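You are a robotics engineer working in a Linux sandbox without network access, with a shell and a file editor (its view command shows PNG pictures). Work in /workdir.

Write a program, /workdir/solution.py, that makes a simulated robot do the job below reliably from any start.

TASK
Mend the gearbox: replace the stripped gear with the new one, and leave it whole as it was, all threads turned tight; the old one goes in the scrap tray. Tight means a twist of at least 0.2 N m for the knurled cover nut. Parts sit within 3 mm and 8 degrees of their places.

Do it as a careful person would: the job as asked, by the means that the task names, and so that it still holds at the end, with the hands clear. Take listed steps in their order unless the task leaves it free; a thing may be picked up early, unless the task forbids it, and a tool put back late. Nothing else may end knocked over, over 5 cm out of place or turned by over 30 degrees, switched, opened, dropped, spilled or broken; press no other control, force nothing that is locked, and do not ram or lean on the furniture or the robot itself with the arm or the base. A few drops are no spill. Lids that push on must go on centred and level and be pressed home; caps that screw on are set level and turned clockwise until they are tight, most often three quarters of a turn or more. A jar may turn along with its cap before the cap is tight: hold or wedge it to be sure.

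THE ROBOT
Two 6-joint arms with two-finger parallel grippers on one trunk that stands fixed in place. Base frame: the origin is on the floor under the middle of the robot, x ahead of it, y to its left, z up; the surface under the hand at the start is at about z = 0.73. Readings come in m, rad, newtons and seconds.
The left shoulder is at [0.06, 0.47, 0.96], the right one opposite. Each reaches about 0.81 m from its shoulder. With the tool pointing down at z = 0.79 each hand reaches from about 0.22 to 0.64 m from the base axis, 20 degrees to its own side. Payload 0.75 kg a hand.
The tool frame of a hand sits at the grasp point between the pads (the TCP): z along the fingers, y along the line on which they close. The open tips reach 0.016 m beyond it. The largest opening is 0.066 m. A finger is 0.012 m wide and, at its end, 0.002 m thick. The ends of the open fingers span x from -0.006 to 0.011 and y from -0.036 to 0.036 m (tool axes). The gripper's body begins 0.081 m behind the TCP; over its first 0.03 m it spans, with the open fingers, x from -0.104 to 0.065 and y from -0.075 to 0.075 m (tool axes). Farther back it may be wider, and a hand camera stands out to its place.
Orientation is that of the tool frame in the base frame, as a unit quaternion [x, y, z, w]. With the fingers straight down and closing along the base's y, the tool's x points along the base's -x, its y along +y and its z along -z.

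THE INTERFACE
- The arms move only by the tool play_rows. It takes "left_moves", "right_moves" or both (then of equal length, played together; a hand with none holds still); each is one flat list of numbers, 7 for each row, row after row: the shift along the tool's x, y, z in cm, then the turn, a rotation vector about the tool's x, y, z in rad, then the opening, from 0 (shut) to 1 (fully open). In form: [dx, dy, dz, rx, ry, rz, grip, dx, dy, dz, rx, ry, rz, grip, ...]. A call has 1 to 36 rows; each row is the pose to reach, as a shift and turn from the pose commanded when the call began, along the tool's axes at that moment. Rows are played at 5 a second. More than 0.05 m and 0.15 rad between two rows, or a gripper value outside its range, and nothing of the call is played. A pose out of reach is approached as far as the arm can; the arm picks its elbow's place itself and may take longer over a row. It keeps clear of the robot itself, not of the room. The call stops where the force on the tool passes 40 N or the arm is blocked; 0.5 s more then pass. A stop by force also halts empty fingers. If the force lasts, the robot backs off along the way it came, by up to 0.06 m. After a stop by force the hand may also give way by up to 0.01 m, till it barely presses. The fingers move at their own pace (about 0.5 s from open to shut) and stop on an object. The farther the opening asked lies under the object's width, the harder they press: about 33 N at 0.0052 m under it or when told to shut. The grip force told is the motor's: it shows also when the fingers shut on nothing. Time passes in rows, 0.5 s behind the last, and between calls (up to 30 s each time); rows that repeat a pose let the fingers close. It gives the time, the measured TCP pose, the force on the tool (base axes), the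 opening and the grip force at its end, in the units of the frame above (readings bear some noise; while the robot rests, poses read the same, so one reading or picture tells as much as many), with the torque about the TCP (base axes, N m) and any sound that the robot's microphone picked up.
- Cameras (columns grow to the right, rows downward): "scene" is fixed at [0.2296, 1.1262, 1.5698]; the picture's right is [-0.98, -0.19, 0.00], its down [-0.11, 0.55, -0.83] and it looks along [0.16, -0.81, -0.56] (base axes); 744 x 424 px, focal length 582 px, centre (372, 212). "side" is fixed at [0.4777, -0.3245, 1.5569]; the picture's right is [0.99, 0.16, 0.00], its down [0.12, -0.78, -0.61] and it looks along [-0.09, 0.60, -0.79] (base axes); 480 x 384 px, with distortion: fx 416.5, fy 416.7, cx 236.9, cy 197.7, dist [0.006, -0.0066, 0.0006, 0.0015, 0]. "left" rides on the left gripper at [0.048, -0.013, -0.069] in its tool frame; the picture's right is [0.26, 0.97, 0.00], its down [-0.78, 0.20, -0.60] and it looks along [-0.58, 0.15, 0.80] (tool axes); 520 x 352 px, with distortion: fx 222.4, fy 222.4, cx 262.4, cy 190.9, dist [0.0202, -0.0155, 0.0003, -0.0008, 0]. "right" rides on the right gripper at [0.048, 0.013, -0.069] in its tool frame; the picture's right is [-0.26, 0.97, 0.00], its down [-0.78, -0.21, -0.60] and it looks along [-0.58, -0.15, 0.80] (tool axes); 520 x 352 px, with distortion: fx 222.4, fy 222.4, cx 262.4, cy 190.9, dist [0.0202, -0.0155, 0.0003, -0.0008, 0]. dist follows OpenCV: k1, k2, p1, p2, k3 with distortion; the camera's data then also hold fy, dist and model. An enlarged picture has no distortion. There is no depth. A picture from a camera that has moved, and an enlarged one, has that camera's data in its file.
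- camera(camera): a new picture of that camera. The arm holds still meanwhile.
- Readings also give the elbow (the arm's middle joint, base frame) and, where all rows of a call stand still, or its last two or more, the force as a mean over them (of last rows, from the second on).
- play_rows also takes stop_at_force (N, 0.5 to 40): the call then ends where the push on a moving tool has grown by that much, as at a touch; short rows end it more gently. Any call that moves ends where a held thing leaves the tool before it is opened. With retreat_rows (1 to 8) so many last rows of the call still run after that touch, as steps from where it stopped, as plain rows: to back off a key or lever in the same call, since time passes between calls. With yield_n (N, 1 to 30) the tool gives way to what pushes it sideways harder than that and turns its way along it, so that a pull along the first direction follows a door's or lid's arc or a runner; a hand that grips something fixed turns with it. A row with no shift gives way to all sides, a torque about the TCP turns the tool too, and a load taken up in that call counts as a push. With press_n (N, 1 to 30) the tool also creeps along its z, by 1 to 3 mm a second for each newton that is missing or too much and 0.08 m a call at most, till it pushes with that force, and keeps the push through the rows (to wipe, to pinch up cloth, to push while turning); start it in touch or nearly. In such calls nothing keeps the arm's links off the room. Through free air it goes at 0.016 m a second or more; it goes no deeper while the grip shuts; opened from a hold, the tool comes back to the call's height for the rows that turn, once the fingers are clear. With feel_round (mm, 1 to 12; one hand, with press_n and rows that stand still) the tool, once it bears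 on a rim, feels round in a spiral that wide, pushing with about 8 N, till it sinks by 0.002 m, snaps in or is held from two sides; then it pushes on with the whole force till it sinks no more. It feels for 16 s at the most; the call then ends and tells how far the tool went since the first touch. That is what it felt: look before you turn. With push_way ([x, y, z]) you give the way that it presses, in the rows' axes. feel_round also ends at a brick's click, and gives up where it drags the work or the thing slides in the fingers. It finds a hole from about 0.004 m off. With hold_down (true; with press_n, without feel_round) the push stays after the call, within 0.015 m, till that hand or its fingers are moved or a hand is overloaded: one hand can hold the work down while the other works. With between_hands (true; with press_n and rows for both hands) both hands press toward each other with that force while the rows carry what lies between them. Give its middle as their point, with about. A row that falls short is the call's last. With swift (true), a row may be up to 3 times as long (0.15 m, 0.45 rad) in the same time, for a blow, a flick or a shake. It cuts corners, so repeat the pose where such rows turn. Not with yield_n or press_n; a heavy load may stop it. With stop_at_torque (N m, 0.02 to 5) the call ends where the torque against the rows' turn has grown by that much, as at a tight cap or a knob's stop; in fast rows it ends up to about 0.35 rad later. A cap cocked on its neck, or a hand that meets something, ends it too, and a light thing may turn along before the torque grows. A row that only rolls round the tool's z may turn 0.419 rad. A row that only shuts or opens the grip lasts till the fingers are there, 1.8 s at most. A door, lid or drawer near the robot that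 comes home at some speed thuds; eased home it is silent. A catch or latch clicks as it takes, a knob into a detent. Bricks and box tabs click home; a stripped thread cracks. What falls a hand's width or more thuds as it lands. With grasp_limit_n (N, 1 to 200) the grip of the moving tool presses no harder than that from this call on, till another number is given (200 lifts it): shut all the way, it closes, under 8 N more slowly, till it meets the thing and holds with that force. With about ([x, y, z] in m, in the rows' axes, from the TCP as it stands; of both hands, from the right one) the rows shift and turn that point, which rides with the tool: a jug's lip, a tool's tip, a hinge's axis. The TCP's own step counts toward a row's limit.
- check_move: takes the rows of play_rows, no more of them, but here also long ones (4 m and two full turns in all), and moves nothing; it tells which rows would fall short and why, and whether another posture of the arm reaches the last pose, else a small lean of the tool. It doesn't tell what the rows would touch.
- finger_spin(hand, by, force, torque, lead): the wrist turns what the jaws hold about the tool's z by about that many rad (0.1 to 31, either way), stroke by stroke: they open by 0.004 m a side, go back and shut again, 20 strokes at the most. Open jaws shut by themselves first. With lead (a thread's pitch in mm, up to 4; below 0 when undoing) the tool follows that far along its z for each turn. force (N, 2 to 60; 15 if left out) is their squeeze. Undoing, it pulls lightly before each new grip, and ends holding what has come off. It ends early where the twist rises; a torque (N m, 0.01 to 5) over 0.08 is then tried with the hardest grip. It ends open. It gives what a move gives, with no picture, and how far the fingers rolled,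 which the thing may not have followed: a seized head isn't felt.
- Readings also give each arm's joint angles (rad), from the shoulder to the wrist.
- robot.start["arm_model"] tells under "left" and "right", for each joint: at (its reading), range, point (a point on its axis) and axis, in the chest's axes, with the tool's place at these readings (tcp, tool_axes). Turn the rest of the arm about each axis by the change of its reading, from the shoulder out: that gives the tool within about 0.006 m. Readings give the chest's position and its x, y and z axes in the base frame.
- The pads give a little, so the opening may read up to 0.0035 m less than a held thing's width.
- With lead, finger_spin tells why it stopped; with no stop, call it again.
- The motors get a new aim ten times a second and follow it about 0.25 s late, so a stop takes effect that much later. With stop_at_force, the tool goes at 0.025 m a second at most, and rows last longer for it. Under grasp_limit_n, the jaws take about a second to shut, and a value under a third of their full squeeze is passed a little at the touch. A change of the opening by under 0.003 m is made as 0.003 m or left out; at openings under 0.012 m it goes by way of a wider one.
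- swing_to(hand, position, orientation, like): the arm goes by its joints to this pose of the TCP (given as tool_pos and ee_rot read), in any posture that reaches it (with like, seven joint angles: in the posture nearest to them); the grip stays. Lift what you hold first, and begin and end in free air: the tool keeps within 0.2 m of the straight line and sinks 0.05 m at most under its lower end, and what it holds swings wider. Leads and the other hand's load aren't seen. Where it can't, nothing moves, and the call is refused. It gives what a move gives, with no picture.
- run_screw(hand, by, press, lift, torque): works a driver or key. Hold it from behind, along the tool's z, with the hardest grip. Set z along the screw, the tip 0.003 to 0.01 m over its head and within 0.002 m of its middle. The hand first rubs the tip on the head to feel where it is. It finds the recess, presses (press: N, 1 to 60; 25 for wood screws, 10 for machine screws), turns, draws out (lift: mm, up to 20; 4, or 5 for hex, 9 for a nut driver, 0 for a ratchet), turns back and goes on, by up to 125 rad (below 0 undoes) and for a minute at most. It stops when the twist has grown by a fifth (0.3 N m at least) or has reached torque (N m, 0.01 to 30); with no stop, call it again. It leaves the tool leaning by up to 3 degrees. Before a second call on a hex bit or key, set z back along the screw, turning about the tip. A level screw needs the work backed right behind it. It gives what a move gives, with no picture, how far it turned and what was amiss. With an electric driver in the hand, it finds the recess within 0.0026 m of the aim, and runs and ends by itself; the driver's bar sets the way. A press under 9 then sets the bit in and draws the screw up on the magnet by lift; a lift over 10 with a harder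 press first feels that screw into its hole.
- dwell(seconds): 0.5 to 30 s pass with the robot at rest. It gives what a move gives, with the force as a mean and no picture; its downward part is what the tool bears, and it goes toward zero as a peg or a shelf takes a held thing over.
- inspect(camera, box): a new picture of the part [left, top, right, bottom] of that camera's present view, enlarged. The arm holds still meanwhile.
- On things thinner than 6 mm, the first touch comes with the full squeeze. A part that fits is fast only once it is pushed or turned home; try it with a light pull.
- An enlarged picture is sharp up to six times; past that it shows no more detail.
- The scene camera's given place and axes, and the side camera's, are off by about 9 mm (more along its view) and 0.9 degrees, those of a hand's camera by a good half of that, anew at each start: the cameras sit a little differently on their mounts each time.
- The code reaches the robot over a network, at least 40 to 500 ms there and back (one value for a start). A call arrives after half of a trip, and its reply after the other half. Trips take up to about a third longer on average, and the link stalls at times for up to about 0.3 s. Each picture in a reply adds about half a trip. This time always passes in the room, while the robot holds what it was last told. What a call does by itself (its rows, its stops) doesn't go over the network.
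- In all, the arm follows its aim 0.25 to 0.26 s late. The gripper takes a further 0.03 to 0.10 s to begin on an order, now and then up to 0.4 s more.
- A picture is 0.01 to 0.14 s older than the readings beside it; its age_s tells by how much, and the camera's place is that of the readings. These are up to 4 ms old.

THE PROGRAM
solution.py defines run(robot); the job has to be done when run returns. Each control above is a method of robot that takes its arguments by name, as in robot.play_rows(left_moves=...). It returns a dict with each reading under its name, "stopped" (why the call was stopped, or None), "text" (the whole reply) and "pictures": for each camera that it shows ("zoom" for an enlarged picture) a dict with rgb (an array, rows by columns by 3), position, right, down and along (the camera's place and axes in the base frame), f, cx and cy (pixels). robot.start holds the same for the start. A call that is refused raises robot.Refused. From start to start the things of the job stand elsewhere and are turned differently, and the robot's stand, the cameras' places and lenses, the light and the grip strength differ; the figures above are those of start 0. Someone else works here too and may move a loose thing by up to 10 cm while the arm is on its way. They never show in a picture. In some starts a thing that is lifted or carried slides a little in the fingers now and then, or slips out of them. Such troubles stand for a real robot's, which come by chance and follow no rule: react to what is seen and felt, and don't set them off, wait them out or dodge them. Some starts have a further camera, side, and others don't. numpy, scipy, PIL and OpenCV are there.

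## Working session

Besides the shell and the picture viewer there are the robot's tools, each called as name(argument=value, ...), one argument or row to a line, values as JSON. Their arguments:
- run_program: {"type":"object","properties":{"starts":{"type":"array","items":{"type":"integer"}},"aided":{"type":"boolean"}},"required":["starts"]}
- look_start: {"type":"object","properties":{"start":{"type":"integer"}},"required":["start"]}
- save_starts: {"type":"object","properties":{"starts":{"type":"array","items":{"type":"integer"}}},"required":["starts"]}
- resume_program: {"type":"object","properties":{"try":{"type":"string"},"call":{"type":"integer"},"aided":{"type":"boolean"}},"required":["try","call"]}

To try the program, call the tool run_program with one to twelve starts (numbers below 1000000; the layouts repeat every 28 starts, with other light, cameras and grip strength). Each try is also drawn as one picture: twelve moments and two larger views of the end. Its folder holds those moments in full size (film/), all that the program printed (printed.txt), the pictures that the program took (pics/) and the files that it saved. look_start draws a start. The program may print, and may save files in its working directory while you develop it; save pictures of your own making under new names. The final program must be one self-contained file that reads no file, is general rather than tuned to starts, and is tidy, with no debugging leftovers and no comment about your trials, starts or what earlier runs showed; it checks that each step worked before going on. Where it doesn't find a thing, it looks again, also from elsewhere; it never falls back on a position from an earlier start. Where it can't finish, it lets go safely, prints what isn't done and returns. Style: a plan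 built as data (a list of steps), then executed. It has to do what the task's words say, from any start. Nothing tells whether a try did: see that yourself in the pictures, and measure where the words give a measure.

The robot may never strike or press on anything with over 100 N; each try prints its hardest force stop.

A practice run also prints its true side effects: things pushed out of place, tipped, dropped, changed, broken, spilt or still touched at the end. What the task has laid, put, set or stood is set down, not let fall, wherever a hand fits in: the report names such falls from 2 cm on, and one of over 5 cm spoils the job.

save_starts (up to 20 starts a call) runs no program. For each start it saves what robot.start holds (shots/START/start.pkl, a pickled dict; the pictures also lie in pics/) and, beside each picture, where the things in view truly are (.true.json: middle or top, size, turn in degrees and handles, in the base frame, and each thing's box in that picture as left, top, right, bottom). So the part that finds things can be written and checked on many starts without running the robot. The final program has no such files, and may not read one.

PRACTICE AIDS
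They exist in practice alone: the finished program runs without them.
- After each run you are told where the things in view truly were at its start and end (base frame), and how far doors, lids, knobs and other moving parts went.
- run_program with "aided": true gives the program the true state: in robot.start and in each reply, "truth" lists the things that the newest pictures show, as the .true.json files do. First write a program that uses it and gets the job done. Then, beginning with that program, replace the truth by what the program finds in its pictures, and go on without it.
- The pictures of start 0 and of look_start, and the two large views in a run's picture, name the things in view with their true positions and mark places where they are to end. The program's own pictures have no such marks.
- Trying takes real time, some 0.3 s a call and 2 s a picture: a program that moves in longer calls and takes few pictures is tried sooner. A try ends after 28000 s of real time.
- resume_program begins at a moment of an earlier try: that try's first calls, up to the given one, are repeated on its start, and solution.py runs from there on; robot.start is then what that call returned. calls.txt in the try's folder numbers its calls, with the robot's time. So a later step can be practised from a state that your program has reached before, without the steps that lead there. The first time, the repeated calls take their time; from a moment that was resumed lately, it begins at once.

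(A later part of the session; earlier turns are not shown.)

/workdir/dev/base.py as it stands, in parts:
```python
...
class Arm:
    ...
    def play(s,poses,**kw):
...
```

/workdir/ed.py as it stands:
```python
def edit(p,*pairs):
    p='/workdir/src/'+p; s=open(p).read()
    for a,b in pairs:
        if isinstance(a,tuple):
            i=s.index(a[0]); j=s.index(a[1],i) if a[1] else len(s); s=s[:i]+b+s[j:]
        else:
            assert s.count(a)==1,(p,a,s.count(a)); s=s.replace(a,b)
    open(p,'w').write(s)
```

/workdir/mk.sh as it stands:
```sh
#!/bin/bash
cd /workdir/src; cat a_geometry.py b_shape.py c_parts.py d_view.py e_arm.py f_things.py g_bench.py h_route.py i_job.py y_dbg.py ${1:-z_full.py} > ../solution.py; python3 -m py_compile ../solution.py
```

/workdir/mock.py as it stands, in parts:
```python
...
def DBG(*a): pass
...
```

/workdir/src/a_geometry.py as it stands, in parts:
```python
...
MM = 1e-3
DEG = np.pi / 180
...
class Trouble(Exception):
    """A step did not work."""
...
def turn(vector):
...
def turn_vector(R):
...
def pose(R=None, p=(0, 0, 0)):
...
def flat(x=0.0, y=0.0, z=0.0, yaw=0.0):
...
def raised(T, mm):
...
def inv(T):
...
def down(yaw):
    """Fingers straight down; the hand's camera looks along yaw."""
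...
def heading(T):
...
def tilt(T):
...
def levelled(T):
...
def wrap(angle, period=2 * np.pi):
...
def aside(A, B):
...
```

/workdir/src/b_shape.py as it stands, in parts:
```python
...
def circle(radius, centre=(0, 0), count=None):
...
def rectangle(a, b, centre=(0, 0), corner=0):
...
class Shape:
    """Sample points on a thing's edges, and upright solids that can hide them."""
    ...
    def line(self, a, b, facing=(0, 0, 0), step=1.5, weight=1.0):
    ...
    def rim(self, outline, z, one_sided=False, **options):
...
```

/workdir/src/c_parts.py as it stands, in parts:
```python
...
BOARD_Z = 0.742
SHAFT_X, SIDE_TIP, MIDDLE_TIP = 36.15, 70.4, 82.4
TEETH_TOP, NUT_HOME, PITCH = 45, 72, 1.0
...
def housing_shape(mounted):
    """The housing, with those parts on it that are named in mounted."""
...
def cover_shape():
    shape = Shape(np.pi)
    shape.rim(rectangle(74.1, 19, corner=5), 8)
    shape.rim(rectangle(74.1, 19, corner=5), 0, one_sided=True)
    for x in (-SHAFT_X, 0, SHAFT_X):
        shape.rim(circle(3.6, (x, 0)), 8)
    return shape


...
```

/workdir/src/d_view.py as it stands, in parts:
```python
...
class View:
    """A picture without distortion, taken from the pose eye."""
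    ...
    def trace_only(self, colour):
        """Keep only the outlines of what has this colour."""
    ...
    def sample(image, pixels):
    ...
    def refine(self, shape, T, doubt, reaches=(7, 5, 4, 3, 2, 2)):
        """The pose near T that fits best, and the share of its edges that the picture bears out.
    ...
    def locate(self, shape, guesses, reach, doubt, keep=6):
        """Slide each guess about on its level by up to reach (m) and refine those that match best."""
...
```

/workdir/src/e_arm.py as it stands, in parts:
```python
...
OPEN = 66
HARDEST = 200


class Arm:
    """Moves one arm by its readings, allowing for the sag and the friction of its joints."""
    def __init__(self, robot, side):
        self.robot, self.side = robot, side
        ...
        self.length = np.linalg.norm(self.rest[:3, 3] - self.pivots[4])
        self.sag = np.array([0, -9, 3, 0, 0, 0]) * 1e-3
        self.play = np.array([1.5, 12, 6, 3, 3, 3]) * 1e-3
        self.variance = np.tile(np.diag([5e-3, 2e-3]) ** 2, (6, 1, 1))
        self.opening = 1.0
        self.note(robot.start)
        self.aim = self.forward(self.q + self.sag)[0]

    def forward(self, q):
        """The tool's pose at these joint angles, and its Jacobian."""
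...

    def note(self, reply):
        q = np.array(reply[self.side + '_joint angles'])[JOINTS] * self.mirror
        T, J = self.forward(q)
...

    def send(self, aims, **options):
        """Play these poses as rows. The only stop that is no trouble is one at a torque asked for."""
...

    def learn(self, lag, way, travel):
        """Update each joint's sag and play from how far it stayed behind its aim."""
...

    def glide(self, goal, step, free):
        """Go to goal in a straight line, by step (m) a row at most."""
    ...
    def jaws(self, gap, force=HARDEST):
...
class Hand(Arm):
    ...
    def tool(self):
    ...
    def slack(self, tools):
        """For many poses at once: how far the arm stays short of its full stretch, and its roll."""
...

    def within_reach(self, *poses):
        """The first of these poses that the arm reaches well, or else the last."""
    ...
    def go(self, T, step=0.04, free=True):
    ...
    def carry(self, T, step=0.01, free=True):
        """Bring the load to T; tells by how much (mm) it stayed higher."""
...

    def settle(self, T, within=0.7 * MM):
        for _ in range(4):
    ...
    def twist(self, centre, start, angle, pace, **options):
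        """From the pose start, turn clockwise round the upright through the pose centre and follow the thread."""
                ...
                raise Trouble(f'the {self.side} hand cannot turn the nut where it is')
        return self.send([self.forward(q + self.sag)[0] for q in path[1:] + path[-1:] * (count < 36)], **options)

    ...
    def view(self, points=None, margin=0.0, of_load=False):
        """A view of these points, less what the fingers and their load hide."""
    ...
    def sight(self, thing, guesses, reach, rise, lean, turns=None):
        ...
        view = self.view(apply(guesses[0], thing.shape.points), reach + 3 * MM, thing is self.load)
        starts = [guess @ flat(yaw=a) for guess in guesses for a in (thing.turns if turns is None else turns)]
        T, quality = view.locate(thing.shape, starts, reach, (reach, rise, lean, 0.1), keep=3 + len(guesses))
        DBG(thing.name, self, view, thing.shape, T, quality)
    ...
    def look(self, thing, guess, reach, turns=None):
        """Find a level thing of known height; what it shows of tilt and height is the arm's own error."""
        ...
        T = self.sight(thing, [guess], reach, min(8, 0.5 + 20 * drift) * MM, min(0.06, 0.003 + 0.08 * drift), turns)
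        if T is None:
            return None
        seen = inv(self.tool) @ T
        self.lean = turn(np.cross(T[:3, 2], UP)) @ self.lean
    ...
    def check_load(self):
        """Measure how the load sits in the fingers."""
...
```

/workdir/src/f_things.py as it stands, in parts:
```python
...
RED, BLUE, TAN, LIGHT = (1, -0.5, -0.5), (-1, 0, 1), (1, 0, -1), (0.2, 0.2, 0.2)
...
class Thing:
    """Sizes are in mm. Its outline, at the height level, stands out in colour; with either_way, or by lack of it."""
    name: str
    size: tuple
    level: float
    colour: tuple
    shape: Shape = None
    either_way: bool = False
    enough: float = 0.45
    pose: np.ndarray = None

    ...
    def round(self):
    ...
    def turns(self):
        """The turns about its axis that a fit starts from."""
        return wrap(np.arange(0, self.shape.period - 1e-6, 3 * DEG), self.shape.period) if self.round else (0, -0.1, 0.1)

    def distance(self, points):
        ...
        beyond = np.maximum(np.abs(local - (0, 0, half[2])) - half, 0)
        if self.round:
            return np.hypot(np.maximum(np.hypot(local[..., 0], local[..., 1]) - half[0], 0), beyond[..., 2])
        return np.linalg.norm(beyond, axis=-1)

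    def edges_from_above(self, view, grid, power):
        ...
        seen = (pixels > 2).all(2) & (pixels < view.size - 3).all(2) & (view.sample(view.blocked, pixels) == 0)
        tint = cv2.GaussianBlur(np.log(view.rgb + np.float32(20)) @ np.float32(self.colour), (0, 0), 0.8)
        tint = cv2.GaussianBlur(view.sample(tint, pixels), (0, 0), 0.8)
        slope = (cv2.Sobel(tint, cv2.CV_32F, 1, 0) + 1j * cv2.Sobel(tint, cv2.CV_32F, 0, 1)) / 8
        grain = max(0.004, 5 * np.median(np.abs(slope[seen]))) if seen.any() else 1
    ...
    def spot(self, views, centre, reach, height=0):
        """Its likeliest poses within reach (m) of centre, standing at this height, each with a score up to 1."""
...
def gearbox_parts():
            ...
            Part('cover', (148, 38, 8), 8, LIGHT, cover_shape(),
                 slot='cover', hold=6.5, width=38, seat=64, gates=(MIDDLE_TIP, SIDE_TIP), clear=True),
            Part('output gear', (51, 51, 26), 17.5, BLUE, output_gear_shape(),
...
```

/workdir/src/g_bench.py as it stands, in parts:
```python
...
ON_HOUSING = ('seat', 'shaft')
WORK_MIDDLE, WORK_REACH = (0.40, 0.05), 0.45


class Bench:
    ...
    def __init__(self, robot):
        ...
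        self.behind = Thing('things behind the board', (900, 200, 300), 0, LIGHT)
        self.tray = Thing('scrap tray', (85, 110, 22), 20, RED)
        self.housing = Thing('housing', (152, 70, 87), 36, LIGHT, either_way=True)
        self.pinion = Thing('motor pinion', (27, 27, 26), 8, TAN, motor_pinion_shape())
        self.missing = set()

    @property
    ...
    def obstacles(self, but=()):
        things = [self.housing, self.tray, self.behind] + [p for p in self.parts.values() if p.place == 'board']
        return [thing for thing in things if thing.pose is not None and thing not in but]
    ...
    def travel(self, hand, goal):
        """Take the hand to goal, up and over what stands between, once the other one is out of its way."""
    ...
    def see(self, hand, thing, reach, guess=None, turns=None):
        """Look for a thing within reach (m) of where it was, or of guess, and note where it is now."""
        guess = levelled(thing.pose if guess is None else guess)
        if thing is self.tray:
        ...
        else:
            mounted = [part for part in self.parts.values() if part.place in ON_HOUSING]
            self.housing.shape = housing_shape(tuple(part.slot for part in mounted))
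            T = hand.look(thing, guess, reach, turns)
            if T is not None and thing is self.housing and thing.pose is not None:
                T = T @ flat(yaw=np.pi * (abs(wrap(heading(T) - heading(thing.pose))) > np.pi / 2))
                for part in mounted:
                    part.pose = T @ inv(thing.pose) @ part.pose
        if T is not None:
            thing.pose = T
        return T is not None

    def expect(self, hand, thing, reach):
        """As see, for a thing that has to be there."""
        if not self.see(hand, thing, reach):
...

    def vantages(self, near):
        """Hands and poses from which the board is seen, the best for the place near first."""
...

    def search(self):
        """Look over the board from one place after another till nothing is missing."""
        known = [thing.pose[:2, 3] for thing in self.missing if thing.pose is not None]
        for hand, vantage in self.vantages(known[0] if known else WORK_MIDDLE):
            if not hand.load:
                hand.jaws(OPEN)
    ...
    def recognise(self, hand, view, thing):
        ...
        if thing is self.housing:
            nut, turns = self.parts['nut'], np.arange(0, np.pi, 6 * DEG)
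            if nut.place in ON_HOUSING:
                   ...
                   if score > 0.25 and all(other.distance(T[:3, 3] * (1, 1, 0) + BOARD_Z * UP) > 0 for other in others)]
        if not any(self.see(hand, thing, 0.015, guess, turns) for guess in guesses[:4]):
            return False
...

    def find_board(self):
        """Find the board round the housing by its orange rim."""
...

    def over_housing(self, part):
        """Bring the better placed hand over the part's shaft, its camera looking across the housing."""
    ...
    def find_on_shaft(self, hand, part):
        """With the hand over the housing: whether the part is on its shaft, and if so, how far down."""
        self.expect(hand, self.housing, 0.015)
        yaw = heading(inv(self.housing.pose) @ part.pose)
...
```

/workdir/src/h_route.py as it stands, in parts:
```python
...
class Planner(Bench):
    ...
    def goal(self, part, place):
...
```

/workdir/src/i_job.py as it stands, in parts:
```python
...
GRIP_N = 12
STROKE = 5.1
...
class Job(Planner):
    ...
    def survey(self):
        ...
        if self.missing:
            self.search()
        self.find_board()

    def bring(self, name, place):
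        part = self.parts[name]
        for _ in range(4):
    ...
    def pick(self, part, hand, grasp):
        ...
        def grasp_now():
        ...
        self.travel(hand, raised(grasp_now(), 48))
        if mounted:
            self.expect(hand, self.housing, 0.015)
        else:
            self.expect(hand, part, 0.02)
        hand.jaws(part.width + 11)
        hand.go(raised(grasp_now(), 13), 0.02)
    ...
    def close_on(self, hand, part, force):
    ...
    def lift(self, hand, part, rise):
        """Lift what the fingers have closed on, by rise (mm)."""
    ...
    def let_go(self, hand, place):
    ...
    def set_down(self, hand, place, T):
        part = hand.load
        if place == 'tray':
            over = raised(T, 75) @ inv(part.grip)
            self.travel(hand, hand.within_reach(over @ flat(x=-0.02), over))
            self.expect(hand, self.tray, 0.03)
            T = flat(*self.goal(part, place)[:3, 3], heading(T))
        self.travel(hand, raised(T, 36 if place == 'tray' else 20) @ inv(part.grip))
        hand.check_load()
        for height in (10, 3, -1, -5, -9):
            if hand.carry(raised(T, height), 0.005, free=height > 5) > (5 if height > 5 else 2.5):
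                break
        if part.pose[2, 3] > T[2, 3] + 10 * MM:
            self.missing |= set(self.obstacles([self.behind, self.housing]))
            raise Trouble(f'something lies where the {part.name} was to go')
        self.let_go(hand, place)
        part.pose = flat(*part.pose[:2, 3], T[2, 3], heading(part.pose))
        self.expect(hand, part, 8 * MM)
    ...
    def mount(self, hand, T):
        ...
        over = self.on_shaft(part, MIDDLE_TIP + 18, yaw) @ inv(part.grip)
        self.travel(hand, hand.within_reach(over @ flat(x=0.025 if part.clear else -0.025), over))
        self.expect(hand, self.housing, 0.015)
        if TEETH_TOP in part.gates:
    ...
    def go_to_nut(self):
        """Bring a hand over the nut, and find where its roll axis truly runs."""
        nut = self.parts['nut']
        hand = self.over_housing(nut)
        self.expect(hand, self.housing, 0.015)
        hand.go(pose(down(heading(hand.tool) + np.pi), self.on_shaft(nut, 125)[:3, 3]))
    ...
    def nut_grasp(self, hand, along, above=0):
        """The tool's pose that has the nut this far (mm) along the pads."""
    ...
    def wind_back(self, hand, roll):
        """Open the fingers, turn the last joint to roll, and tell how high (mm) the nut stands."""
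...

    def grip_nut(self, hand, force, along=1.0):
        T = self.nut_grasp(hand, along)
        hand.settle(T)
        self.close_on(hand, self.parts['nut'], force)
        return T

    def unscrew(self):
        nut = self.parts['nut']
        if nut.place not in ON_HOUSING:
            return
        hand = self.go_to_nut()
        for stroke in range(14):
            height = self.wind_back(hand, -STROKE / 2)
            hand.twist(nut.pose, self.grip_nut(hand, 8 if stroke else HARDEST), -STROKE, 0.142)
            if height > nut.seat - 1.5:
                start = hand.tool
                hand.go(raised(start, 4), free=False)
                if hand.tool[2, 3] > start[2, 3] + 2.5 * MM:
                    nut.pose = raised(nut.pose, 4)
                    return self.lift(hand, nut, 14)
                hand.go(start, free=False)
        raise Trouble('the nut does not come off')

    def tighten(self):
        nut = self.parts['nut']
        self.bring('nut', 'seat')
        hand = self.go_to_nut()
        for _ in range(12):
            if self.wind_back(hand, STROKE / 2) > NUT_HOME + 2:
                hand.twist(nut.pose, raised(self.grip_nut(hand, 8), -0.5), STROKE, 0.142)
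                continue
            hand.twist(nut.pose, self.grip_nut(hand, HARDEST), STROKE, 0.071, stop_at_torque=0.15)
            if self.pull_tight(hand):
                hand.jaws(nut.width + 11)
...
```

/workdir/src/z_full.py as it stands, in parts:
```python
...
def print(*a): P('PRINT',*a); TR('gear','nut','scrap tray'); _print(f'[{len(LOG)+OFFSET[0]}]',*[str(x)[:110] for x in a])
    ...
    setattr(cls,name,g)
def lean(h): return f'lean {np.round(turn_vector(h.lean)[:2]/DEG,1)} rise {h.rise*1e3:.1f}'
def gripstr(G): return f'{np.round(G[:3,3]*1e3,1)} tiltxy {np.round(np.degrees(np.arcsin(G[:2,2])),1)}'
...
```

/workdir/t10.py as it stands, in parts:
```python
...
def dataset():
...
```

```bash
cd /workdir && cat > t15.py <<'E'
from t10 import *
import t10
t10.TURNS=(0,-.07,.07,-.14,.14)
F=[f for f in dataset() if f['tag']=='cover']
def mk(wl=1,wh=1,wb=0,whb=0,we=1):
    s=Shape(np.pi); o=rectangle(74.1,19,corner=5)
    for z,w in ((8,1),(0,wb)):
        for a,b in zip(o,np.roll(o,-1,0)):
            if w: s.line([*a,z],[*b,z],weight=w*(wl if abs(a[0]-b[0])>50 else we))
    if not wb: s.rim(o,0,one_sided=True,weight=wl)
    for x in (-SHAFT_X,0,SHAFT_X):
        s.rim(circle(3.6,(x,0)),8,weight=wh)
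        if whb: s.rim(circle(3.6,(x,0)),0,weight=whb)
    return s
false=[f for f in F if f['n']==262][0]; F=[f for f in F if f is not false]
for kw in (dict(),dict(wl=.5,wh=2),dict(wl=.5,wh=2,wb=.5,whb=1),dict(wl=.4,wh=2,wb=.5,whb=0),dict(wl=.4,wh=2,wb=1,whb=1,we=1.5)):
    S=mk(**kw); qs=[]
    for f in F:
        f['shape']=S; f['T'],q=f['view'].locate(S,[f['T']@flat(z=z) for z in (0,.004,-.004)],.004,(.004,.004,.03,.1)); qs.append(q)
    print(kw,np.round(qs,2),'false %.2f'%false['view'].refine(S,false['T'],(.01,.008,.05,.1))[1])
    trial(F,View.locate,15,8,1.5,3,n=3)
E
python3 t15.py
```

```text
{} [0.84 0.83 0.95 0.97 0.83 0.86 0.91 0.88 0.82 0.92 0.92 0.95] false 0.74
  cover: 33/36 [('0', 123, 0.61, 0.78), ('6', 152, 0.58, 0.83), ('16', 185, 0.81, 0.92)]
  time/fit 0.19
{'wl': 0.5, 'wh': 2} [0.79 0.76 0.95 0.95 0.84 0.81 0.86 0.85 0.77 0.85 0.86 0.9 ] false 0.44
  cover: 34/36 [('6', 161, 0.48, 0.86), ('6', 161, 0.48, 0.86)]
  time/fit 0.17
{'wl': 0.5, 'wh': 2, 'wb': 0.5, 'whb': 1} [0.77 0.72 0.9  0.81 0.75 0.74 0.81 0.7  0.73 0.81 0.76 0.78] false 0.30
  cover: 36/36 []
  time/fit 0.25
{'wl': 0.4, 'wh': 2, 'wb': 0.5, 'whb': 0} [0.77 0.73 0.91 0.88 0.79 0.76 0.81 0.75 0.75 0.82 0.81 0.82] false 0.33
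  cover: 35/36 [('6', 152, 0.55, 0.83)]
  time/fit 0.23
{'wl': 0.4, 'wh': 2, 'wb': 1, 'whb': 1, 'we': 1.5} [0.76 0.72 0.88 0.77 0.74 0.71 0.79 0.63 0.74 0.81 0.74 0.76] false 0.30
  cover: 36/36 []
  time/fit 0.23
```

```bash
cd /workdir && python3 t5.py 016_start6 89 127 | awk '$3==6 || $3==7 || $3==8|| $3==36' | cut -c1-170; for r in 0 16; do grep "fit nut\|carry z 9" runs/016_start$r/log.txt | head -14 | awk '{print $1,$7,$8}' | tr '\n' ' '; echo; done
```

```text
90 l 36 t 187.0 dq [   1   -5    7   -5   -7 5095] lag [   0  -20   13   -1   -5 -136] rest [  0 -20  13   0  -5   6] pos [425.4 102.8 842.5] F [-2.5, 1.7, 0.3]
91 l 6 t 188.9 dq [0 0 0 2 0 0] lag [  0 -42  12   1  -1  -1] rest [  0 -28  13   1  -3  -3] pos [425.3 102.8 842.6] F [8.7, -8.6, 0.3]
92 l 6 t 190.7 dq [-1  0  0  2 -1 -2] lag [  3 -23  17  -3 -12  -1] rest [  1 -23  17  -1 -12  -1] pos [425.4 102.8 842.6] F [-2.6, 2.2, 0.9]
96 l 6 t 197.5 dq [ 0  1 -2  0  7  0] lag [  4  -8  16   2 -12   0] rest [  1 -21  17   2 -13  -2] pos [424.6 103.2 843. ] F [-1.7, 0.6, -0.7]
98 l 36 t 207.0 dq [   0   -2    3   -5   -7 5101] lag [   1  -19   13    1   -5 -141] rest [  1 -19  13   2  -4   1] pos [425.6 103.3 843.2] F [-1.8, 0.4, 0.5]
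99 l 6 t 208.9 dq [ 0 -5  2  0  5  0] lag [  0 -36  10   2  -7   0] rest [  0 -23  11   2  -8  -2] pos [424.9 103.9 845.2] F [-3.6, 4.0, -3.1]
100 l 6 t 210.7 dq [ 0  4  0  0 -5  0] lag [  0  -7  14   3 -13  -2] rest [  0 -21  16   3 -12  -2] pos [425.4 103.4 843.3] F [-4.9, 6.3, -0.9]
104 l 6 t 217.6 dq [ 1  4 -1  3 -1 -2] lag [ 0 -6 11  7 -2 -3] rest [  0 -20  12   5  -3  -2] pos [425.  102.3 842. ] F [5.2, -4.4, 0.6]
106 l 36 t 227.4 dq [   0    0   -6   -3   13 5100] lag [   0  -19   14    2   -7 -141] rest [  0 -19  14   3  -7   1] pos [425.1 103.2 843.9] F [-3.5, 4.1, -0.6]
107 l 6 t 229.2 dq [-1  0 -8  2 12  0] lag [  1 -39  16   2  -7   0] rest [  1 -26  17   2  -9  -1] pos [425.2 103.3 846.1] F [3.5, -4.2, -1.3]
108 l 6 t 231.1 dq [ 1 -1  1  0 -4  0] lag [  3 -20  23   0 -16  -2] rest [  1 -20  21   2 -14  -2] pos [425.4 102.5 846.2] F [2.7, -3.3, 0.6]
112 l 6 t 238.0 dq [ 0  1  2  5  0 -2] lag [  0  -7  19   6 -13  -3] rest [  0 -21  18   4 -12  -2] pos [423.7 102.5 843.4] F [1.6, -1.3, -0.2]
114 l 36 t 247.6 dq [  -3   -1    2   -3   -3 5093] lag [   4  -20   16    0   -7 -136] rest [  4 -20  16   1  -6   6] pos [425.7 103.8 843.4] F [-2.8, 1.6, 0.3]
115 l 6 t 249.6 dq [ 0 -1 -6  3  9  0] lag [  1 -39  15   1  -6   0] rest [  1 -25  18   1  -9  -1] pos [425.4 103.4 845.5] F [2.3, -2.7, -1.2]
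116 l 6 t 251.5 dq [ 0  0  5 -2 -7  0] lag [  0  -6  19   0 -15  -2] rest [  0 -20  17   3 -12  -2] pos [425.4 103.7 844. ] F [0.9, 0.2, -0.2]
120 l 6 t 258.2 dq [ 4  8 -8  4  7  2] lag [  1 -10  14   4  -9  -1] rest [ -2 -24  17   2 -12  -3] pos [423.1 101.8 841.1] F [-2.0, 1.8, -0.8]
121 l 6 t 260.2 dq [-5  0  1  0 -7 -3] lag [ -1 -39  19  -2  -8  -1] rest [  1 -25  16   0  -6   0] pos [425.8 102.7 841.1] F [5.4, -4.2, -1.2]
122 l 6 t 262.1 dq [ 1 -4  0 -5  5  3] lag [  3 -37  16   1  -7  -1] rest [  1 -23  16   4  -8  -2] pos [425.6 103.3 843.3] F [6.0, -5.4, -0.7]
123 l 6 t 263.9 dq [ 2  0  2  3 -1  0] lag [ 2 -8 15  6 -7 -3] rest [  0 -22  15   3  -7  -2] pos [424.2 102.2 842.8] F [5.2, -6.0, 0.7]
125 l 36 t 273.5 dq [   0   -1   -1   -9    1 5098] lag [  -1  -21   13    5   -5 -140] rest [ -1 -21  13   6  -5   2] pos [425.4 103.5 843.3] F [0.7, -0.5, 0.0]
126 l 6 t 275.4 dq [ -1 -11   2   2   3   0] lag [  1 -31   8   1   0  -1] rest [  1 -17  10   1  -1  -2] pos [425.4 103.5 848.3] F [5.6, -5.1, -0.2]
127 l 8 t 277.6 dq [  0 -17 -11   0  34   0] lag [  0 -37   8   0  -6   0] rest [  0 -23  10   3  -8  -1] pos [424.1 104.6 860.5] F [-3.5, 4.6, -2.4]
[35] 814.5] yaw [39] 814.6] yaw [47] 815.4] yaw [53] 816. ] [59] 816.9] yaw [66] 817.7] yaw [72] 818.5] yaw [81] 819.2] yaw [90] 820.2] yaw [95] 0.6 0.2] [96] 839.2] yaw [100] 759.4] yaw [109] 743.2] yaw [199] 737. ] 
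[47] 814.1] yaw [51] 813.8] yaw [60] 814.8] yaw [69] 815.8] yaw [78] 816.3] yaw [85] 817.3] yaw [94] 818.1] yaw [103] 819.1] yaw [114] 819.5] yaw [124] 820.2] yaw [132] 820. ] [138] -0.2 -1.9] [139] 835. ] [143] -304.6 762.7] 
```

```bash
cd /workdir && python3 - <<'E'
from ed import edit
edit('c_parts.py',('''    shape.rim(rectangle(74.1, 19, corner=5), 8)
    shape.rim(rectangle(74.1, 19, corner=5), 0, one_sided=True)
    for x in (-SHAFT_X, 0, SHAFT_X):
        shape.rim(circle(3.6, (x, 0)), 8)
    return shape
''','''    for z, weight in ((8, 1), (0, 0.5)):
        shape.rim(rectangle(74.1, 19, corner=5), z, weight=weight / 2)
        for x in (-SHAFT_X, 0, SHAFT_X):
            shape.rim(circle(3.6, (x, 0)), z, weight=weight * 2)
    return shape


@lru_cache(None)
def tray_shape():
    """Only its silhouette: the rim on the far side and the foot on the near side."""
    shape = Shape(np.pi)
    shape.rim(rectangle(42, 54.5, corner=8)[::-1], 21, one_sided=True)
    shape.rim(rectangle(40, 52.5, corner=8), 0.5, one_sided=True)
    return shape
'''))
edit('e_arm.py',
('''HARDEST = 200
''','''HARDEST = 200
SAG_PER_REACH = np.array([0, 50, 28, 0, 0, 0]) * 1e-3
PLAY_PER_REACH = np.array([0, 25, 0, 0, 0, 0]) * 1e-3
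'''),
('''        self.sag = np.array([0, -9, 3, 0, 0, 0]) * 1e-3
        self.play = np.array([1.5, 12, 6, 3, 3, 3]) * 1e-3
        self.variance = np.tile(np.diag([5e-3, 2e-3]) ** 2, (6, 1, 1))
''','''        self.sag, self.play = np.zeros(6), np.array([2, 2.5, 5, 1.5, 2.5, 2]) * 1e-3
        self.variance = np.tile(np.diag([5e-3, 1e-3]) ** 2, (6, 1, 1))
'''),
('self.aim = self.forward(self.q + self.sag)[0]','self.aim = self.aim_for(self.q)'),
('''    def note(self, reply):
        q = np.array''','''    def lag(self, q, way=0):
        """How far each joint stays behind its aim when it comes to q from this way (1, -1, or 0 at rest)."""
        levers = self.forward(q)[1][2]
        return self.sag + SAG_PER_REACH * levers + way * (self.play + PLAY_PER_REACH * np.abs(levers))

    def aim_for(self, q, way=0):
        return self.forward(q + self.lag(q, way))[0]

    def note(self, reply):
        q = np.array'''),
(('    def learn(self','    def glide'),'''    def learn(self, goal, way, travel):
        """Update each joint's sag and play from how far it stayed behind its goal."""
        for j, miss in enumerate(goal - self.q):
            self.variance[j] += np.diag([5e-4 + 0.01 * min(travel, 0.2), 1e-4]) ** 2
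            if way[j]:
                h = np.array([1, way[j]])
                gain = self.variance[j] @ h / (h @ self.variance[j] @ h + 2.5e-3 ** 2)
                self.sag[j] += gain[0] * miss
                self.play[j] = max(0, self.play[j] + gain[1] * miss)
                self.variance[j] -= np.outer(gain, h @ self.variance[j])

    def follow(self, path, free):
        """Go through these joint angles; free tells that nothing is touched on the way."""
        start, stuck, way, aims = self.q, self.q, np.zeros(6), []
        for q in path:
            moves = np.abs(q - stuck) > 3e-4
            way, stuck = np.where(moves, np.sign(q - stuck), way), np.where(moves, q, stuck)
            if not aims:
                aims.append(self.aim_for(start, 0.8 * way))
            aims.append(self.aim_for(q, way))
        self.send(aims + [aims[-1], aims[-1], self.aim_for(path[-1])])
        if free:
            self.learn(path[-1], way, np.abs(self.q - start).max())

'''),
('[self.forward(q + self.sag)[0] for q in path[1:]','[self.aim_for(q) for q in path[1:]'),
('within=0.7 * MM','within=0.8 * MM'),
('''        starts = [guess''','''        if thing.silhouette:
            view.trace_only(thing.colour)
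        starts = [guess'''),
('keep=3 + len(guesses))','keep=5 + len(guesses))'),
('''        if T is None:
            return None
        seen =''','''        if T is None or abs(T[2, 3] - guess[2, 3]) > 20 * MM or tilt(T) > 9 * DEG:
            return None
        if thing.silhouette:
            return flat(*T[:2, 3], guess[2, 3], heading(T))
        seen ='''),
)
edit('f_things.py',
('''    either_way: bool = False
''','''    either_way: bool = False
    silhouette: bool = False
'''),
('''    """Sizes are in mm. Its outline, at the height level, stands out in colour; with either_way, or by lack of it."""''',
'''    """Sizes are in mm. Its outline, at the height level, stands out in colour; with either_way, or by lack of it.

    With silhouette, its shape is only the outline of that colour. A fit has to be better than enough.
    """'''),
('''        return wrap(np.arange(0, self.shape.period - 1e-6, 3 * DEG), self.shape.period) if self.round else (0, -0.1, 0.1)
''','''        if self.round:
            return wrap(np.arange(0, self.shape.period - 1e-6, 3 * DEG), self.shape.period)
        return np.array([0, -4, 4, -8, 8, -12, 12]) * DEG
'''),
('''        tint = cv2.GaussianBlur(np.log(view.rgb + np.float32(20)) @ np.float32(self.colour), (0, 0), 0.8)
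        tint = cv2.GaussianBlur(view.sample(tint, pixels), (0, 0), 0.8)
''','''        tint = cv2.GaussianBlur(view.tint(self.colour), (0, 0), 0.8)
        tint = cv2.GaussianBlur(view.sample(tint, pixels), (0, 0), 0.8)
'''),
("seat=64, gates=(MIDDLE_TIP, SIDE_TIP), clear=True),","seat=64, gates=(MIDDLE_TIP, SIDE_TIP), clear=True, enough=0.52),"),
)
edit('g_bench.py',
("WORK_MIDDLE, WORK_REACH = (0.40, 0.05), 0.45\n","WORK_MIDDLE, WORK_REACH = (0.40, 0.05), 0.45\nROUGHLY = 0.035\n"),
("(85, 110, 22), 20, RED)","(85, 110, 22), 12, RED, tray_shape(), silhouette=True, enough=0.6)"),
("36, LIGHT, either_way=True)","36, LIGHT, either_way=True, enough=0.5)"),
("        self.missing = set()\n","        self.missing, self.unknown = set(), []\n"),
("things = [self.housing, self.tray, self.behind] + [p for p in self.parts.values() if p.place == 'board']",
 "things = [self.housing, self.tray, self.behind, *self.unknown]\n        things += [part for part in self.parts.values() if part.place == 'board']"),
(("        guess = levelled(thing.pose if","    def expect"),'''        mounted = [part for part in self.parts.values() if part.place in ON_HOUSING]
        self.housing.shape = housing_shape(tuple(part.slot for part in mounted))
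        T = hand.look(thing, levelled(thing.pose if guess is None else guess), reach, turns)
        if T is None:
            return False
        if thing is self.housing and thing.pose is not None:
            T = T @ flat(yaw=np.pi * (abs(wrap(heading(T) - heading(thing.pose))) > np.pi / 2))
            for part in mounted:
                part.pose = T @ inv(thing.pose) @ part.pose
        thing.pose = T
        return True

'''),
("    def expect(self, hand, thing, reach):","    def expect(self, hand, thing, reach=ROUGHLY):"),
(("    def vantages(","    def search("),'''    def look_closer(self, thing):
        """Look at a thing from near by with the nearer hand, and give that hand."""
        hand = min(self.hands, key=lambda hand: np.linalg.norm(thing.pose[:3, 3] - hand.pivots[1]))
        way = thing.pose[:3, 3] - hand.pivots[1]
        above = flat(*thing.pose[:2, 3], BOARD_Z + 0.16, np.arctan2(way[1], way[0]))
        hand.jaws(OPEN)
        self.travel(hand, hand.within_reach(*(above @ pose(down(0), (-x, 0, 0)) for x in np.arange(0, 0.2, 0.02))))
        self.expect(hand, thing)
        return hand

    def vantages(self, hand):
        """Poses from which the hand sees its side of the board."""
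        return [pose(turn([0, -pitch, 0]) @ down(0), (0.27, y * hand.outward, 1.01))
                for y in (0.15, 0.01, 0.33) for pitch in (0.1, 0.45)]

'''),
('''        for hand, vantage in self.vantages(known[0] if known else WORK_MIDDLE):
''','''        side = known[0][1] if known else 1
        hands = [self.holder] if self.holder else sorted(self.hands, key=lambda hand: -hand.outward * side)
        for hand, vantage in ((hand, vantage) for hand in hands for vantage in self.vantages(hand)[:2]), 
'''),
)
E
sed -n '/def search/,/def recognise/p' src/g_bench.py
```

```text
    def search(self):
        """Look over the board from one place after another till nothing is missing."""
        known = [thing.pose[:2, 3] for thing in self.missing if thing.pose is not None]
        side = known[0][1] if known else 1
        hands = [self.holder] if self.holder else sorted(self.hands, key=lambda hand: -hand.outward * side)
        for hand, vantage in ((hand, vantage) for hand in hands for vantage in self.vantages(hand)[:2]), 
            if not hand.load:
                hand.jaws(OPEN)
            self.travel(hand, vantage)
            view = hand.view()
            DBG('wide', hand, view, None, flat(), 0)
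            for thing in sorted(self.missing, key=lambda thing: -thing.size[0]):
                view.eye = hand.eye
                if self.recognise(hand, view, thing):
                    self.missing.remove(thing)
            if not self.missing:
                return
        raise Trouble('not found: ' + ', '.join(thing.name for thing in self.missing))

    def recognise(self, hand, view, thing):
```

```bash
cd /workdir && python3 - <<'E'
from ed import edit
edit('g_bench.py',
(("        known = [thing.pose[:2, 3]","            if not hand.load:"),'''        side = next((thing.pose[1, 3] for thing in self.missing if thing.pose is not None), 1)
        hands = [self.holder] if self.holder else sorted(self.hands, key=lambda hand: -hand.outward * side)
        for hand, vantage in ((hand, T) for k in (0, 2, 4) for hand in hands for T in self.vantages(hand)[k:k + 2]):
'''),
("self.see(hand, thing, 0.015, guess, turns)","self.see(hand, thing, 0.025, guess, turns)"),
("np.arange(0, np.pi, 6 * DEG)","np.arange(0, np.pi, 5 * DEG)"),
(("    def find_board","    def over_housing"),'''    def square_up(self):
        """Correct the nearer hand's heading, so that the housing is in the same place from near and from afar."""
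        hand = self.look_closer(self.housing)
        near = self.housing.pose
        self.travel(hand, min(self.vantages(hand)[::2], key=lambda T: abs(aside(T, near) - 0.2)))
        if self.see(hand, self.housing, ROUGHLY):
            seen, true = ((T - hand.tool)[:2, 3] @ (1, 1j) for T in (self.housing.pose, near))
            hand.lean = turn([0, 0, np.angle(true / seen)]) @ hand.lean
        return hand

    def find_board(self):
        """Find the board round the housing by its orange rim."""
        hand, views = self.square_up(), []
        for vantage in self.vantages(hand):
            self.travel(hand, vantage)
            self.see(hand, self.housing, ROUGHLY)
            views.append(hand.view())
            T, score = self.board.spot(views, self.housing.pose[:2, 3], 0.13)[0]
            DBG('board', hand, views[-1], None, T, score)
            if len(views) > 1 and score > 0.2:
                self.board.pose = T @ flat(yaw=np.pi * (T[0, 1] < 0))
                self.behind.pose = self.board.pose @ flat(y=0.33)
                return
        raise Trouble('not found: the board')

'''),
("""how far down.\"\"\"
        self.expect(hand, self.housing, 0.015)""","""how far down.\"\"\"
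        self.expect(hand, self.housing)"""),
)
edit('i_job.py',
('''            self.search()
        self.find_board()
''','''            self.search()
        self.find_board()
        for thing in (self.parts['new gear'], self.tray):
            self.look_closer(thing)
'''),
('''        if mounted:
            self.expect(hand, self.housing, 0.015)
        else:
            self.expect(hand, part, 0.02)
''','''        self.expect(hand, self.housing if mounted else part)
        self.travel(hand, raised(grasp_now(), 48))
'''),
(("        if place == 'tray':\n            over","        self.let_go(hand, place)"),'''        if place == 'tray':
            over = raised(T, 60) @ inv(part.grip)
            self.travel(hand, hand.within_reach(over @ flat(y=0.05), over @ flat(y=-0.05), over))
            self.expect(hand, self.tray)
            T = flat(*self.goal(part, place)[:3, 3], heading(T))
        self.travel(hand, raised(T, 36 if place == 'tray' else 20) @ inv(part.grip))
        hand.check_load()
        for height in (10, 3, -2, -6, -10):
            if hand.carry(raised(T, height), 0.005, free=height > 5) > (5 if height > 5 else 3):
                break
        if part.pose[2, 3] > T[2, 3] + 10 * MM:
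            if place == 'board':
                self.unknown.append(Thing('something', (70, 70, 30), 0, LIGHT, pose=T))
            raise Trouble(f'something lies where the {part.name} was to go')
'''),
('''over @ flat(x=0.025 if part.clear else -0.025), over))
        self.expect(hand, self.housing, 0.015)''','''over @ flat(x=0.025 if part.clear else -0.025), over))
        self.expect(hand, self.housing)'''),
('''        hand = self.over_housing(nut)
        self.expect(hand, self.housing, 0.015)''','''        hand = self.over_housing(nut)
        self.expect(hand, self.housing)'''),
(("    def grip_nut","    def tighten"),'''    def grip_nut(self, hand, force, along=1.0):
        """Close the fingers on the nut, which centres it between them; gives the tool's pose then."""
        nut = self.parts['nut']
        hand.settle(self.nut_grasp(hand, along))
        self.close_on(hand, nut, force)
        nut.pose = flat(*-(inv(hand.tool) @ nut.pose)[1, 3] * hand.tool[:3, 1]) @ nut.pose
        return hand.tool

    def turn_nut(self, hand, angle, force, pace=0.142, **options):
        start = self.grip_nut(hand, force)
        hand.twist(self.parts['nut'].pose, start, angle, pace, **options)

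    def unscrew(self):
        """Undo the nut till it rises no more, and lift it off."""
        nut, heights = self.parts['nut'], [0, 0]
        if nut.place not in ON_HOUSING:
            return
        hand = self.go_to_nut()
        for stroke in range(16):
            heights.append(self.wind_back(hand, -STROKE / 2))
            if nut.seat - 1.5 < heights[-1] < heights[-3] + 0.7 * PITCH:
                self.grip_nut(hand, GRIP_N)
                return self.lift(hand, nut, 18)
            self.turn_nut(hand, -STROKE, 8 if stroke else HARDEST)
        raise Trouble('the nut does not come off')

'''),
('''                hand.twist(nut.pose, raised(self.grip_nut(hand, 8), -0.5), STROKE, 0.142)
                continue
            hand.twist(nut.pose, self.grip_nut(hand, HARDEST), STROKE, 0.071, stop_at_torque=0.15)
''','''                self.turn_nut(hand, STROKE, 8)
                continue
            self.turn_nut(hand, STROKE, HARDEST, 0.071, stop_at_torque=0.15)
'''),
)
edit('z_full.py',("""f'lean {np.round(turn_vector(h.lean)[:2]/DEG,1)} rise""","""f'lean {np.round(turn_vector(h.lean)/DEG,1)} rise"""))
E
./mk.sh && cat mock.py
```

```text
import json,pickle,glob,time,sys
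src=''.join(open(f).read() for f in sorted(glob.glob('/workdir/src/[a-i]_*.py')))
exec(src)
def DBG(*a): pass
def P(*a): pass
def STEP(*a): pass
class Fake:
    class Refused(Exception): pass
    def __init__(s,n):
        s.start=pickle.load(open(f'shots/{n}/start.pkl','rb')); s.arm={k:Arm(s,k) for k in('left','right')}
        s.cmd={k:a.read for k,a in s.arm.items()}; s.q={k:a.q for k,a in s.arm.items()}; s.gap={k:66 for k in s.arm}; s.held={k:None for k in s.arm}
        tr={}
        for f in glob.glob(f'shots/{n}/pics/*.true.json'):
            for t in json.load(open(f))['things']: tr[t['name']]=t
        tp=lambda t:flat(*t['centre'][:2],BOARD_Z,np.radians(t['yaw']))
        H=s.H=tp(tr['gearbox housing'])
        s.T={'housing':H,'new gear':tp(tr['new gear']),'scrap tray':tp(tr['scrap tray']) if 'scrap tray' in tr else flat(.36,-.08,BOARD_Z),'board':tp(tr['grey project board']) if 'grey project board' in tr else flat(.37,.17,BOARD_Z,-1.57),
          'nut':H@flat(z=.072),'cover':H@flat(z=.064),'output gear':H@flat(.03615,0,.037),'stripped gear':H@flat(z=.037),'motor pinion':H@flat(-.03615,0,.037)}
        s.parts={p.name:p for p in gearbox_parts()}; s.calls=0; s.t=0; s.free=False; s.pics=0
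    def play_rows(s,left_moves=None,right_moves=None,**o):
        k='left' if left_moves else 'right'; rows=np.reshape(left_moves or right_moves,(-1,7)); A=s.arm[k]; s.calls+=1; s.t+=len(rows)*.2+.8
        prev=base=s.cmd[k]; stopped=None; tz=0
        for r in rows:
            T=base@pose(turn(r[3:6]),r[:3]/100); d,a=apart(prev,T); v=turn_vector((inv(prev)@T)[:3,:3])
            if d>.05 or a>(0.419 if np.hypot(*v[:2])<.01 else .15): raise s.Refused(f'row {d} {a}')
            q=A.solve(T,s.q[k]); assert q is not None and (q>A.limits[:,0]).all() and (q<A.limits[:,1]).all(),('IK',k,q,T[:3,3])
            s.q[k]=q; prev=T
            if s.held[k] and s.held[k][0]=='nut' and not s.free:
                s.T['nut']=raised(s.T['nut'],-v[2]/2/np.pi); h=(s.T['nut'][2,3]-BOARD_Z)/MM
                if h>78: s.T['nut']=raised(s.T['nut'],78-h)
                if h<72:
                    s.T['nut']=raised(s.T['nut'],72-h); tz=.35
                    if 'stop_at_torque' in o: stopped='torque'; break
        s.cmd[k]=T; real=T
        if s.held[k]:
            n,g=s.held[k]; p=s.parts[n]; W=T@g
            if n=='nut' and not s.free:
                if s.T['nut'][2,3]>BOARD_Z+.0779 and W[2,3]>s.T['nut'][2,3]+.002: s.free=True
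                else: real=flat(z=s.T['nut'][2,3]-W[2,3])@T
            if n!='nut' or s.free:
                floor=BOARD_Z+MM*(p.seat if aside(W,s.H)<.045 else 4 if aside(W,s.T['scrap tray'])<.03 else 0)
                real=flat(z=max(0,floor-W[2,3]))@T; s.T[n]=real@g
        if rows[-1,6]>0:
            s.gap[k]=rows[-1,6]*66
            if s.held[k] and s.held[k][0]=='nut' and aside(s.T['nut'],s.H)<.004: s.free=False
            s.held[k]=None
        elif not s.held[k]:
            s.gap[k]=0
            for n,p in s.parts.items():
                if np.linalg.norm(apply(s.T[n],UP*p.hold*MM)-apply(T,PAD))<.006: s.held[k]=(n,inv(T)@s.T[n]); s.gap[k]=p.width-1
        q=A.solve(real,s.q[k]); Q=np.insert(q*A.mirror,2,0)
        return {'stopped':stopped,k+'_joint angles':Q,k+'_tool_pos':real[:3,3],k+'_grip_width':s.gap[k]*MM,k+'_ft_torque':[0,0,tz]}
def sight(h,thing,guesses,reach,*a,**k):
    F.pics+=1; T=F.T[thing.name]
    return T if min(apart(T,g)[0] for g in guesses)<reach+.006 else None
def view(h,*a,**k): F.pics+=1; return type('V',(),{})()
Hand.sight=sight; Hand.view=view; Hand.calibrate=lambda h:None
Thing.spot=lambda t,views,c,r,height=0:[(F.T[t.name],.9)]
def note_gearbox(s,v):
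    for p in s.parts.values():
        if p.place=='seat': p.pose=F.T[p.name]
Bench.note_gearbox=note_gearbox
pk=Job.pick; sd=Job.set_down; mt=Job.mount
tl=lambda T:f'{(np.pi-tilt(T))/DEG:.0f}'.replace('0','',1) if np.pi-tilt(T)<.02 else f'/{(np.pi-tilt(T))/DEG:.0f}'
def pick(s,p,h,g): OUT.append(f'| {h.side[0].upper()}{tl(p.pose@g)} {p.name[:3]}'); pk(s,p,h,g)
def set_down(s,h,pl,T): OUT.append(f'>{"tray" if pl=="tray" else "(%.2f,%.2f)"%tuple(T[:2,3])}'); sd(s,h,pl,T)
def mount(s,h,T): OUT.append('>S'); mt(s,h,T)
Job.pick,Job.set_down,Job.mount=pick,set_down,mount
for n in map(int,sys.argv[1:]):
    F=Fake(n); OUT=[]; t0=time.time(); job=Job(F)
    for h in job.hands: h.sag*=0; h.play*=0; h.aim=h.read
    try: execute(job)
    except AssertionError as e: print(e,[h.q for h in job.hands])
    print(n,F.calls,F.pics,round(F.t),f'{time.time()-t0:.0f}s',' '.join(OUT))
```

```bash
cd /workdir && python3 - <<'E'
from ed import edit
edit('i_job.py',("hand.within_reach(over @ flat(y=0.05), over @ flat(y=-0.05), over)","hand.within_reach(over @ flat(-0.02, 0.035), over @ flat(-0.02, -0.035), over)"),("raised(T, 60) @","raised(T, 70) @"))
s=open('mock.py').read().replace("def DBG(*a)","SAG_PER_REACH*=0; PLAY_PER_REACH*=0\ndef DBG(*a)")
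open('mock.py','w').write(s)
E
./mk.sh; (python3 mock.py $(seq 0 13) > v/m1.txt 2>&1 &  python3 mock.py $(seq 14 27) > v/m2.txt 2>&1; wait); cat v/m1.txt v/m2.txt | grep -v "is mended" | cut -c1-210
```

```text
0 349 100 857 6s >(0.43,0.43) | L cov >(0.54,0.26) | L out >(0.51,0.41) | L/10 str >tray | L new >S | L out >S | L cov >S | L nut >S
1 346 100 853 6s >(0.40,0.37) | L cov >(0.50,0.33) | L out >(0.32,0.37) | L/10 str >tray | L new >S | L out >S | L cov >S | L nut >S
2 366 105 898 6s >(0.38,0.40) | L cov >(0.26,0.34) | L out >(0.44,0.33) | L str >(0.27,-0.00) | R str >tray | L new >S | L out >S | L cov >S | L nut >S
3 391 110 969 6s >(0.21,0.15) | L cov >(0.30,0.19) | L out >(0.31,0.04) | L str >(0.23,0.08) | R/20 str >tray | R/20 new >(0.23,0.08) | L new >S | L out >S | L cov >S | L nut >S
4 368 105 907 7s >(0.41,0.40) | L cov >(0.27,0.04) | L out >(0.31,0.38) | L str >(0.34,-0.00) | R str >tray | L new >S | L out >S | L cov >S | L nut >S
Trouble: the left hand cannot reach [ 0.38  -0.069  0.884]
Trouble: the left hand cannot reach [ 0.38  -0.069  0.884]
Trouble: the left hand cannot reach [ 0.38  -0.069  0.884]
Trouble: the left hand cannot reach [ 0.38  -0.069  0.884]
Trouble: the left hand cannot reach [ 0.38  -0.069  0.884]
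Gave up (the left hand cannot reach [ 0.38  -0.069  0.884]). Not done: put the stripped gear in the scrap tray; fit the new gear; fit the output gear; fit the cover; fit the nut; turn the nut tight
5 148 46 400 3s >(0.37,0.35) | L cov >(0.43,0.18) | L out >(0.29,0.33) | L/10 str >tray >tray >tray >tray >tray >(0.26,-0.03)
6 373 105 947 7s >(0.38,0.35) | L cov >(0.28,0.31) | L out >(0.44,0.29) | L str >(0.28,0.03) | R str >tray | L new >S | L out >S | L cov >S | L nut >S
7 369 105 904 6s >(0.49,0.36) | L cov >(0.53,0.26) | L out >(0.41,0.36) | L str >(0.37,-0.02) | R str >tray | L/20 new >S | L out >S | L cov >S | L nut >S
8 347 100 843 5s >(0.40,0.26) | L cov >(0.43,0.15) | R out >(0.28,-0.18) | R str >tray | R new >S | R out >S | L cov >S | L nut >S
9 371 105 928 7s >(0.44,0.30) | L cov >(0.52,0.26) | L out >(0.36,0.32) | L str >(0.32,0.02) | R str >tray | L/10 new >S | L out >S | L cov >S | L nut >S
10 368 105 903 7s >(0.26,0.36) | L cov >(0.40,0.35) | L out >(0.27,0.28) | L str >(0.26,0.06) | R str >tray | L new >S | L out >S | L cov >S | L nut >S
11 370 105 923 8s >(0.21,0.36) | L cov >(0.35,0.36) | L out >(0.25,0.28) | L str >(0.24,-0.02) | R str >tray | L new >S | L out >S | L cov >S | L nut >S
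12 368 105 897 6s >(0.39,0.43) | L cov >(0.47,0.25) | L out >(0.29,0.41) | L str >(0.27,-0.01) | R str >tray | L new >S | L out >S | L cov >S | L nut >S
13 392 110 957 6s >(0.34,0.28) | L cov >(0.48,0.31) | L out >(0.38,0.20) | L str >(0.35,-0.02) | R str >tray | R/10 new >(0.35,-0.02) | L new >S | L out >S | L cov >S | L nut >S
14 373 105 924 7s >(0.40,0.35) | L cov >(0.50,0.25) | L out >(0.40,0.27) | L str >(0.30,-0.03) | R str >tray | L new >S | L out >S | L cov >S | L nut >S
15 368 105 904 7s >(0.33,0.16) | L cov >(0.47,0.17) | L out >(0.50,0.45) | L str >(0.33,0.02) | R str >tray | L new >S | L out >S | L cov >S | L nut >S
16 343 100 846 5s >(0.30,-0.25) | R cov >(0.51,-0.11) | R out >(0.30,-0.33) | R str >tray | R new >S | R out >S | R cov >S | R nut >S
17 366 105 911 6s >(0.29,0.30) | L cov >(0.41,0.35) | L out >(0.30,0.18) | L str >(0.29,0.02) | R str >tray | L/10 new >S | L out >S | L cov >S | L nut >S
18 345 100 834 6s >(0.29,0.43) | L cov >(0.43,0.42) | L out >(0.31,0.33) | L str >tray | L new >S | L out >S | L cov >S | L nut >S
19 368 105 899 6s >(0.27,0.41) | L cov >(0.24,0.25) | L out >(0.26,0.11) | L str >(0.27,0.01) | R str >tray | L new >S | L out >S | L cov >S | L nut >S
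20 369 105 903 7s >(0.41,0.28) | L cov >(0.49,0.20) | L out >(0.31,0.26) | L str >(0.31,-0.06) | R str >tray | L/10 new >S | L out >S | L cov >S | L nut >S
21 372 105 925 6s >(0.28,0.27) | L cov >(0.27,-0.05) | L out >(0.48,0.27) | L str >(0.25,0.07) | R str >tray | L/10 new >S | L out >S | L cov >S | L nut >S
22 367 105 890 7s >(0.23,0.15) | L cov >(0.23,0.29) | L out >(0.34,0.36) | L str >(0.24,0.01) | R str >tray | L new >S | L out >S | L cov >S | L nut >S
23 370 105 921 7s >(0.22,0.36) | L cov >(0.36,0.37) | L out >(0.27,-0.01) | L str >(0.24,0.06) | R str >tray | L/10 new >S | L out >S | L cov >S | L nut >S
24 367 105 904 7s >(0.24,0.28) | L cov >(0.38,0.28) | L out >(0.27,0.20) | L str >(0.25,-0.02) | R str >tray | L/10 new >S | L out >S | L cov >S | L nut >S
25 371 105 924 7s >(0.26,0.34) | L cov >(0.40,0.33) | L out >(0.42,0.09) | L str >(0.23,0.00) | R str >tray | L new >S | L out >S | L cov >S | L nut >S
26 348 100 864 5s >(0.47,0.23) | L cov >(0.47,0.15) | R out >(0.43,-0.24) | R/28 str >tray | R new >S | R out >S | L cov >S | L nut >S
27 393 110 970 7s >(0.34,0.26) | L cov >(0.48,0.26) | L out >(0.34,0.18) | L str >(0.34,-0.04) | R str >tray | R new >(0.34,-0.04) | L new >S | L out >S | L cov >S | L nut >S
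```

```bash
cd /workdir && python3 - <<'E'
from ed import edit
edit('e_arm.py',(("    def within_reach","    def go("),'''    def within_reach(self, T):
        """T, drawn toward the shoulder as far as is needed to reach it well."""
        inward = (self.pivots[1] - T[:3, 3]) * (1, 1, 0)
        poses = np.array([flat(*inward * share) @ T for share in np.arange(0, 0.5, 0.01)])
        return poses[np.argmax(self.slack(poses)[0] > 6 * MM)]

'''))
edit('g_bench.py',(("        above = flat(*thing.pose[:2, 3]","        self.expect(hand, thing)"),'''        above = pose(down(np.arctan2(way[1], way[0])), (*thing.pose[:2, 3], BOARD_Z + 0.16))
        hand.jaws(OPEN)
        self.travel(hand, hand.within_reach(above))
'''))
edit('i_job.py',(("            over = raised(T, 70)","            self.expect(hand, self.tray)"),'''            self.travel(hand, hand.within_reach(raised(T, 70) @ inv(part.grip) @ flat(-0.02, 0.03 * hand.outward)))
'''),("hand.within_reach(over @ flat(x=0.025 if part.clear else -0.025), over)","hand.within_reach(over @ flat(x=0.025 if part.clear else -0.025))"))
E
./mk.sh; python3 mock.py 3 5 26 16| grep -v "is mended" | cut -c1-210; rm -f resume.txt
```

```text
3 391 110 969 7s >(0.21,0.15) | L cov >(0.30,0.19) | L out >(0.31,0.04) | L str >(0.23,0.08) | R/20 str >tray | R/20 new >(0.23,0.08) | L new >S | L out >S | L cov >S | L nut >S
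5 367 105 897 7s >(0.37,0.35) | L cov >(0.43,0.18) | L out >(0.29,0.33) | L/10 str >tray | R new >(0.26,-0.05) | L new >S | L out >S | L cov >S | L nut >S
26 347 100 861 7s >(0.47,0.23) | L cov >(0.47,0.15) | R out >(0.43,-0.24) | R/28 str >tray | R new >S | R out >S | L cov >S | L nut >S
16 343 100 846 6s >(0.30,-0.25) | R cov >(0.51,-0.11) | R out >(0.30,-0.33) | R str >tray | R new >S | R out >S | R cov >S | R nut >S
```

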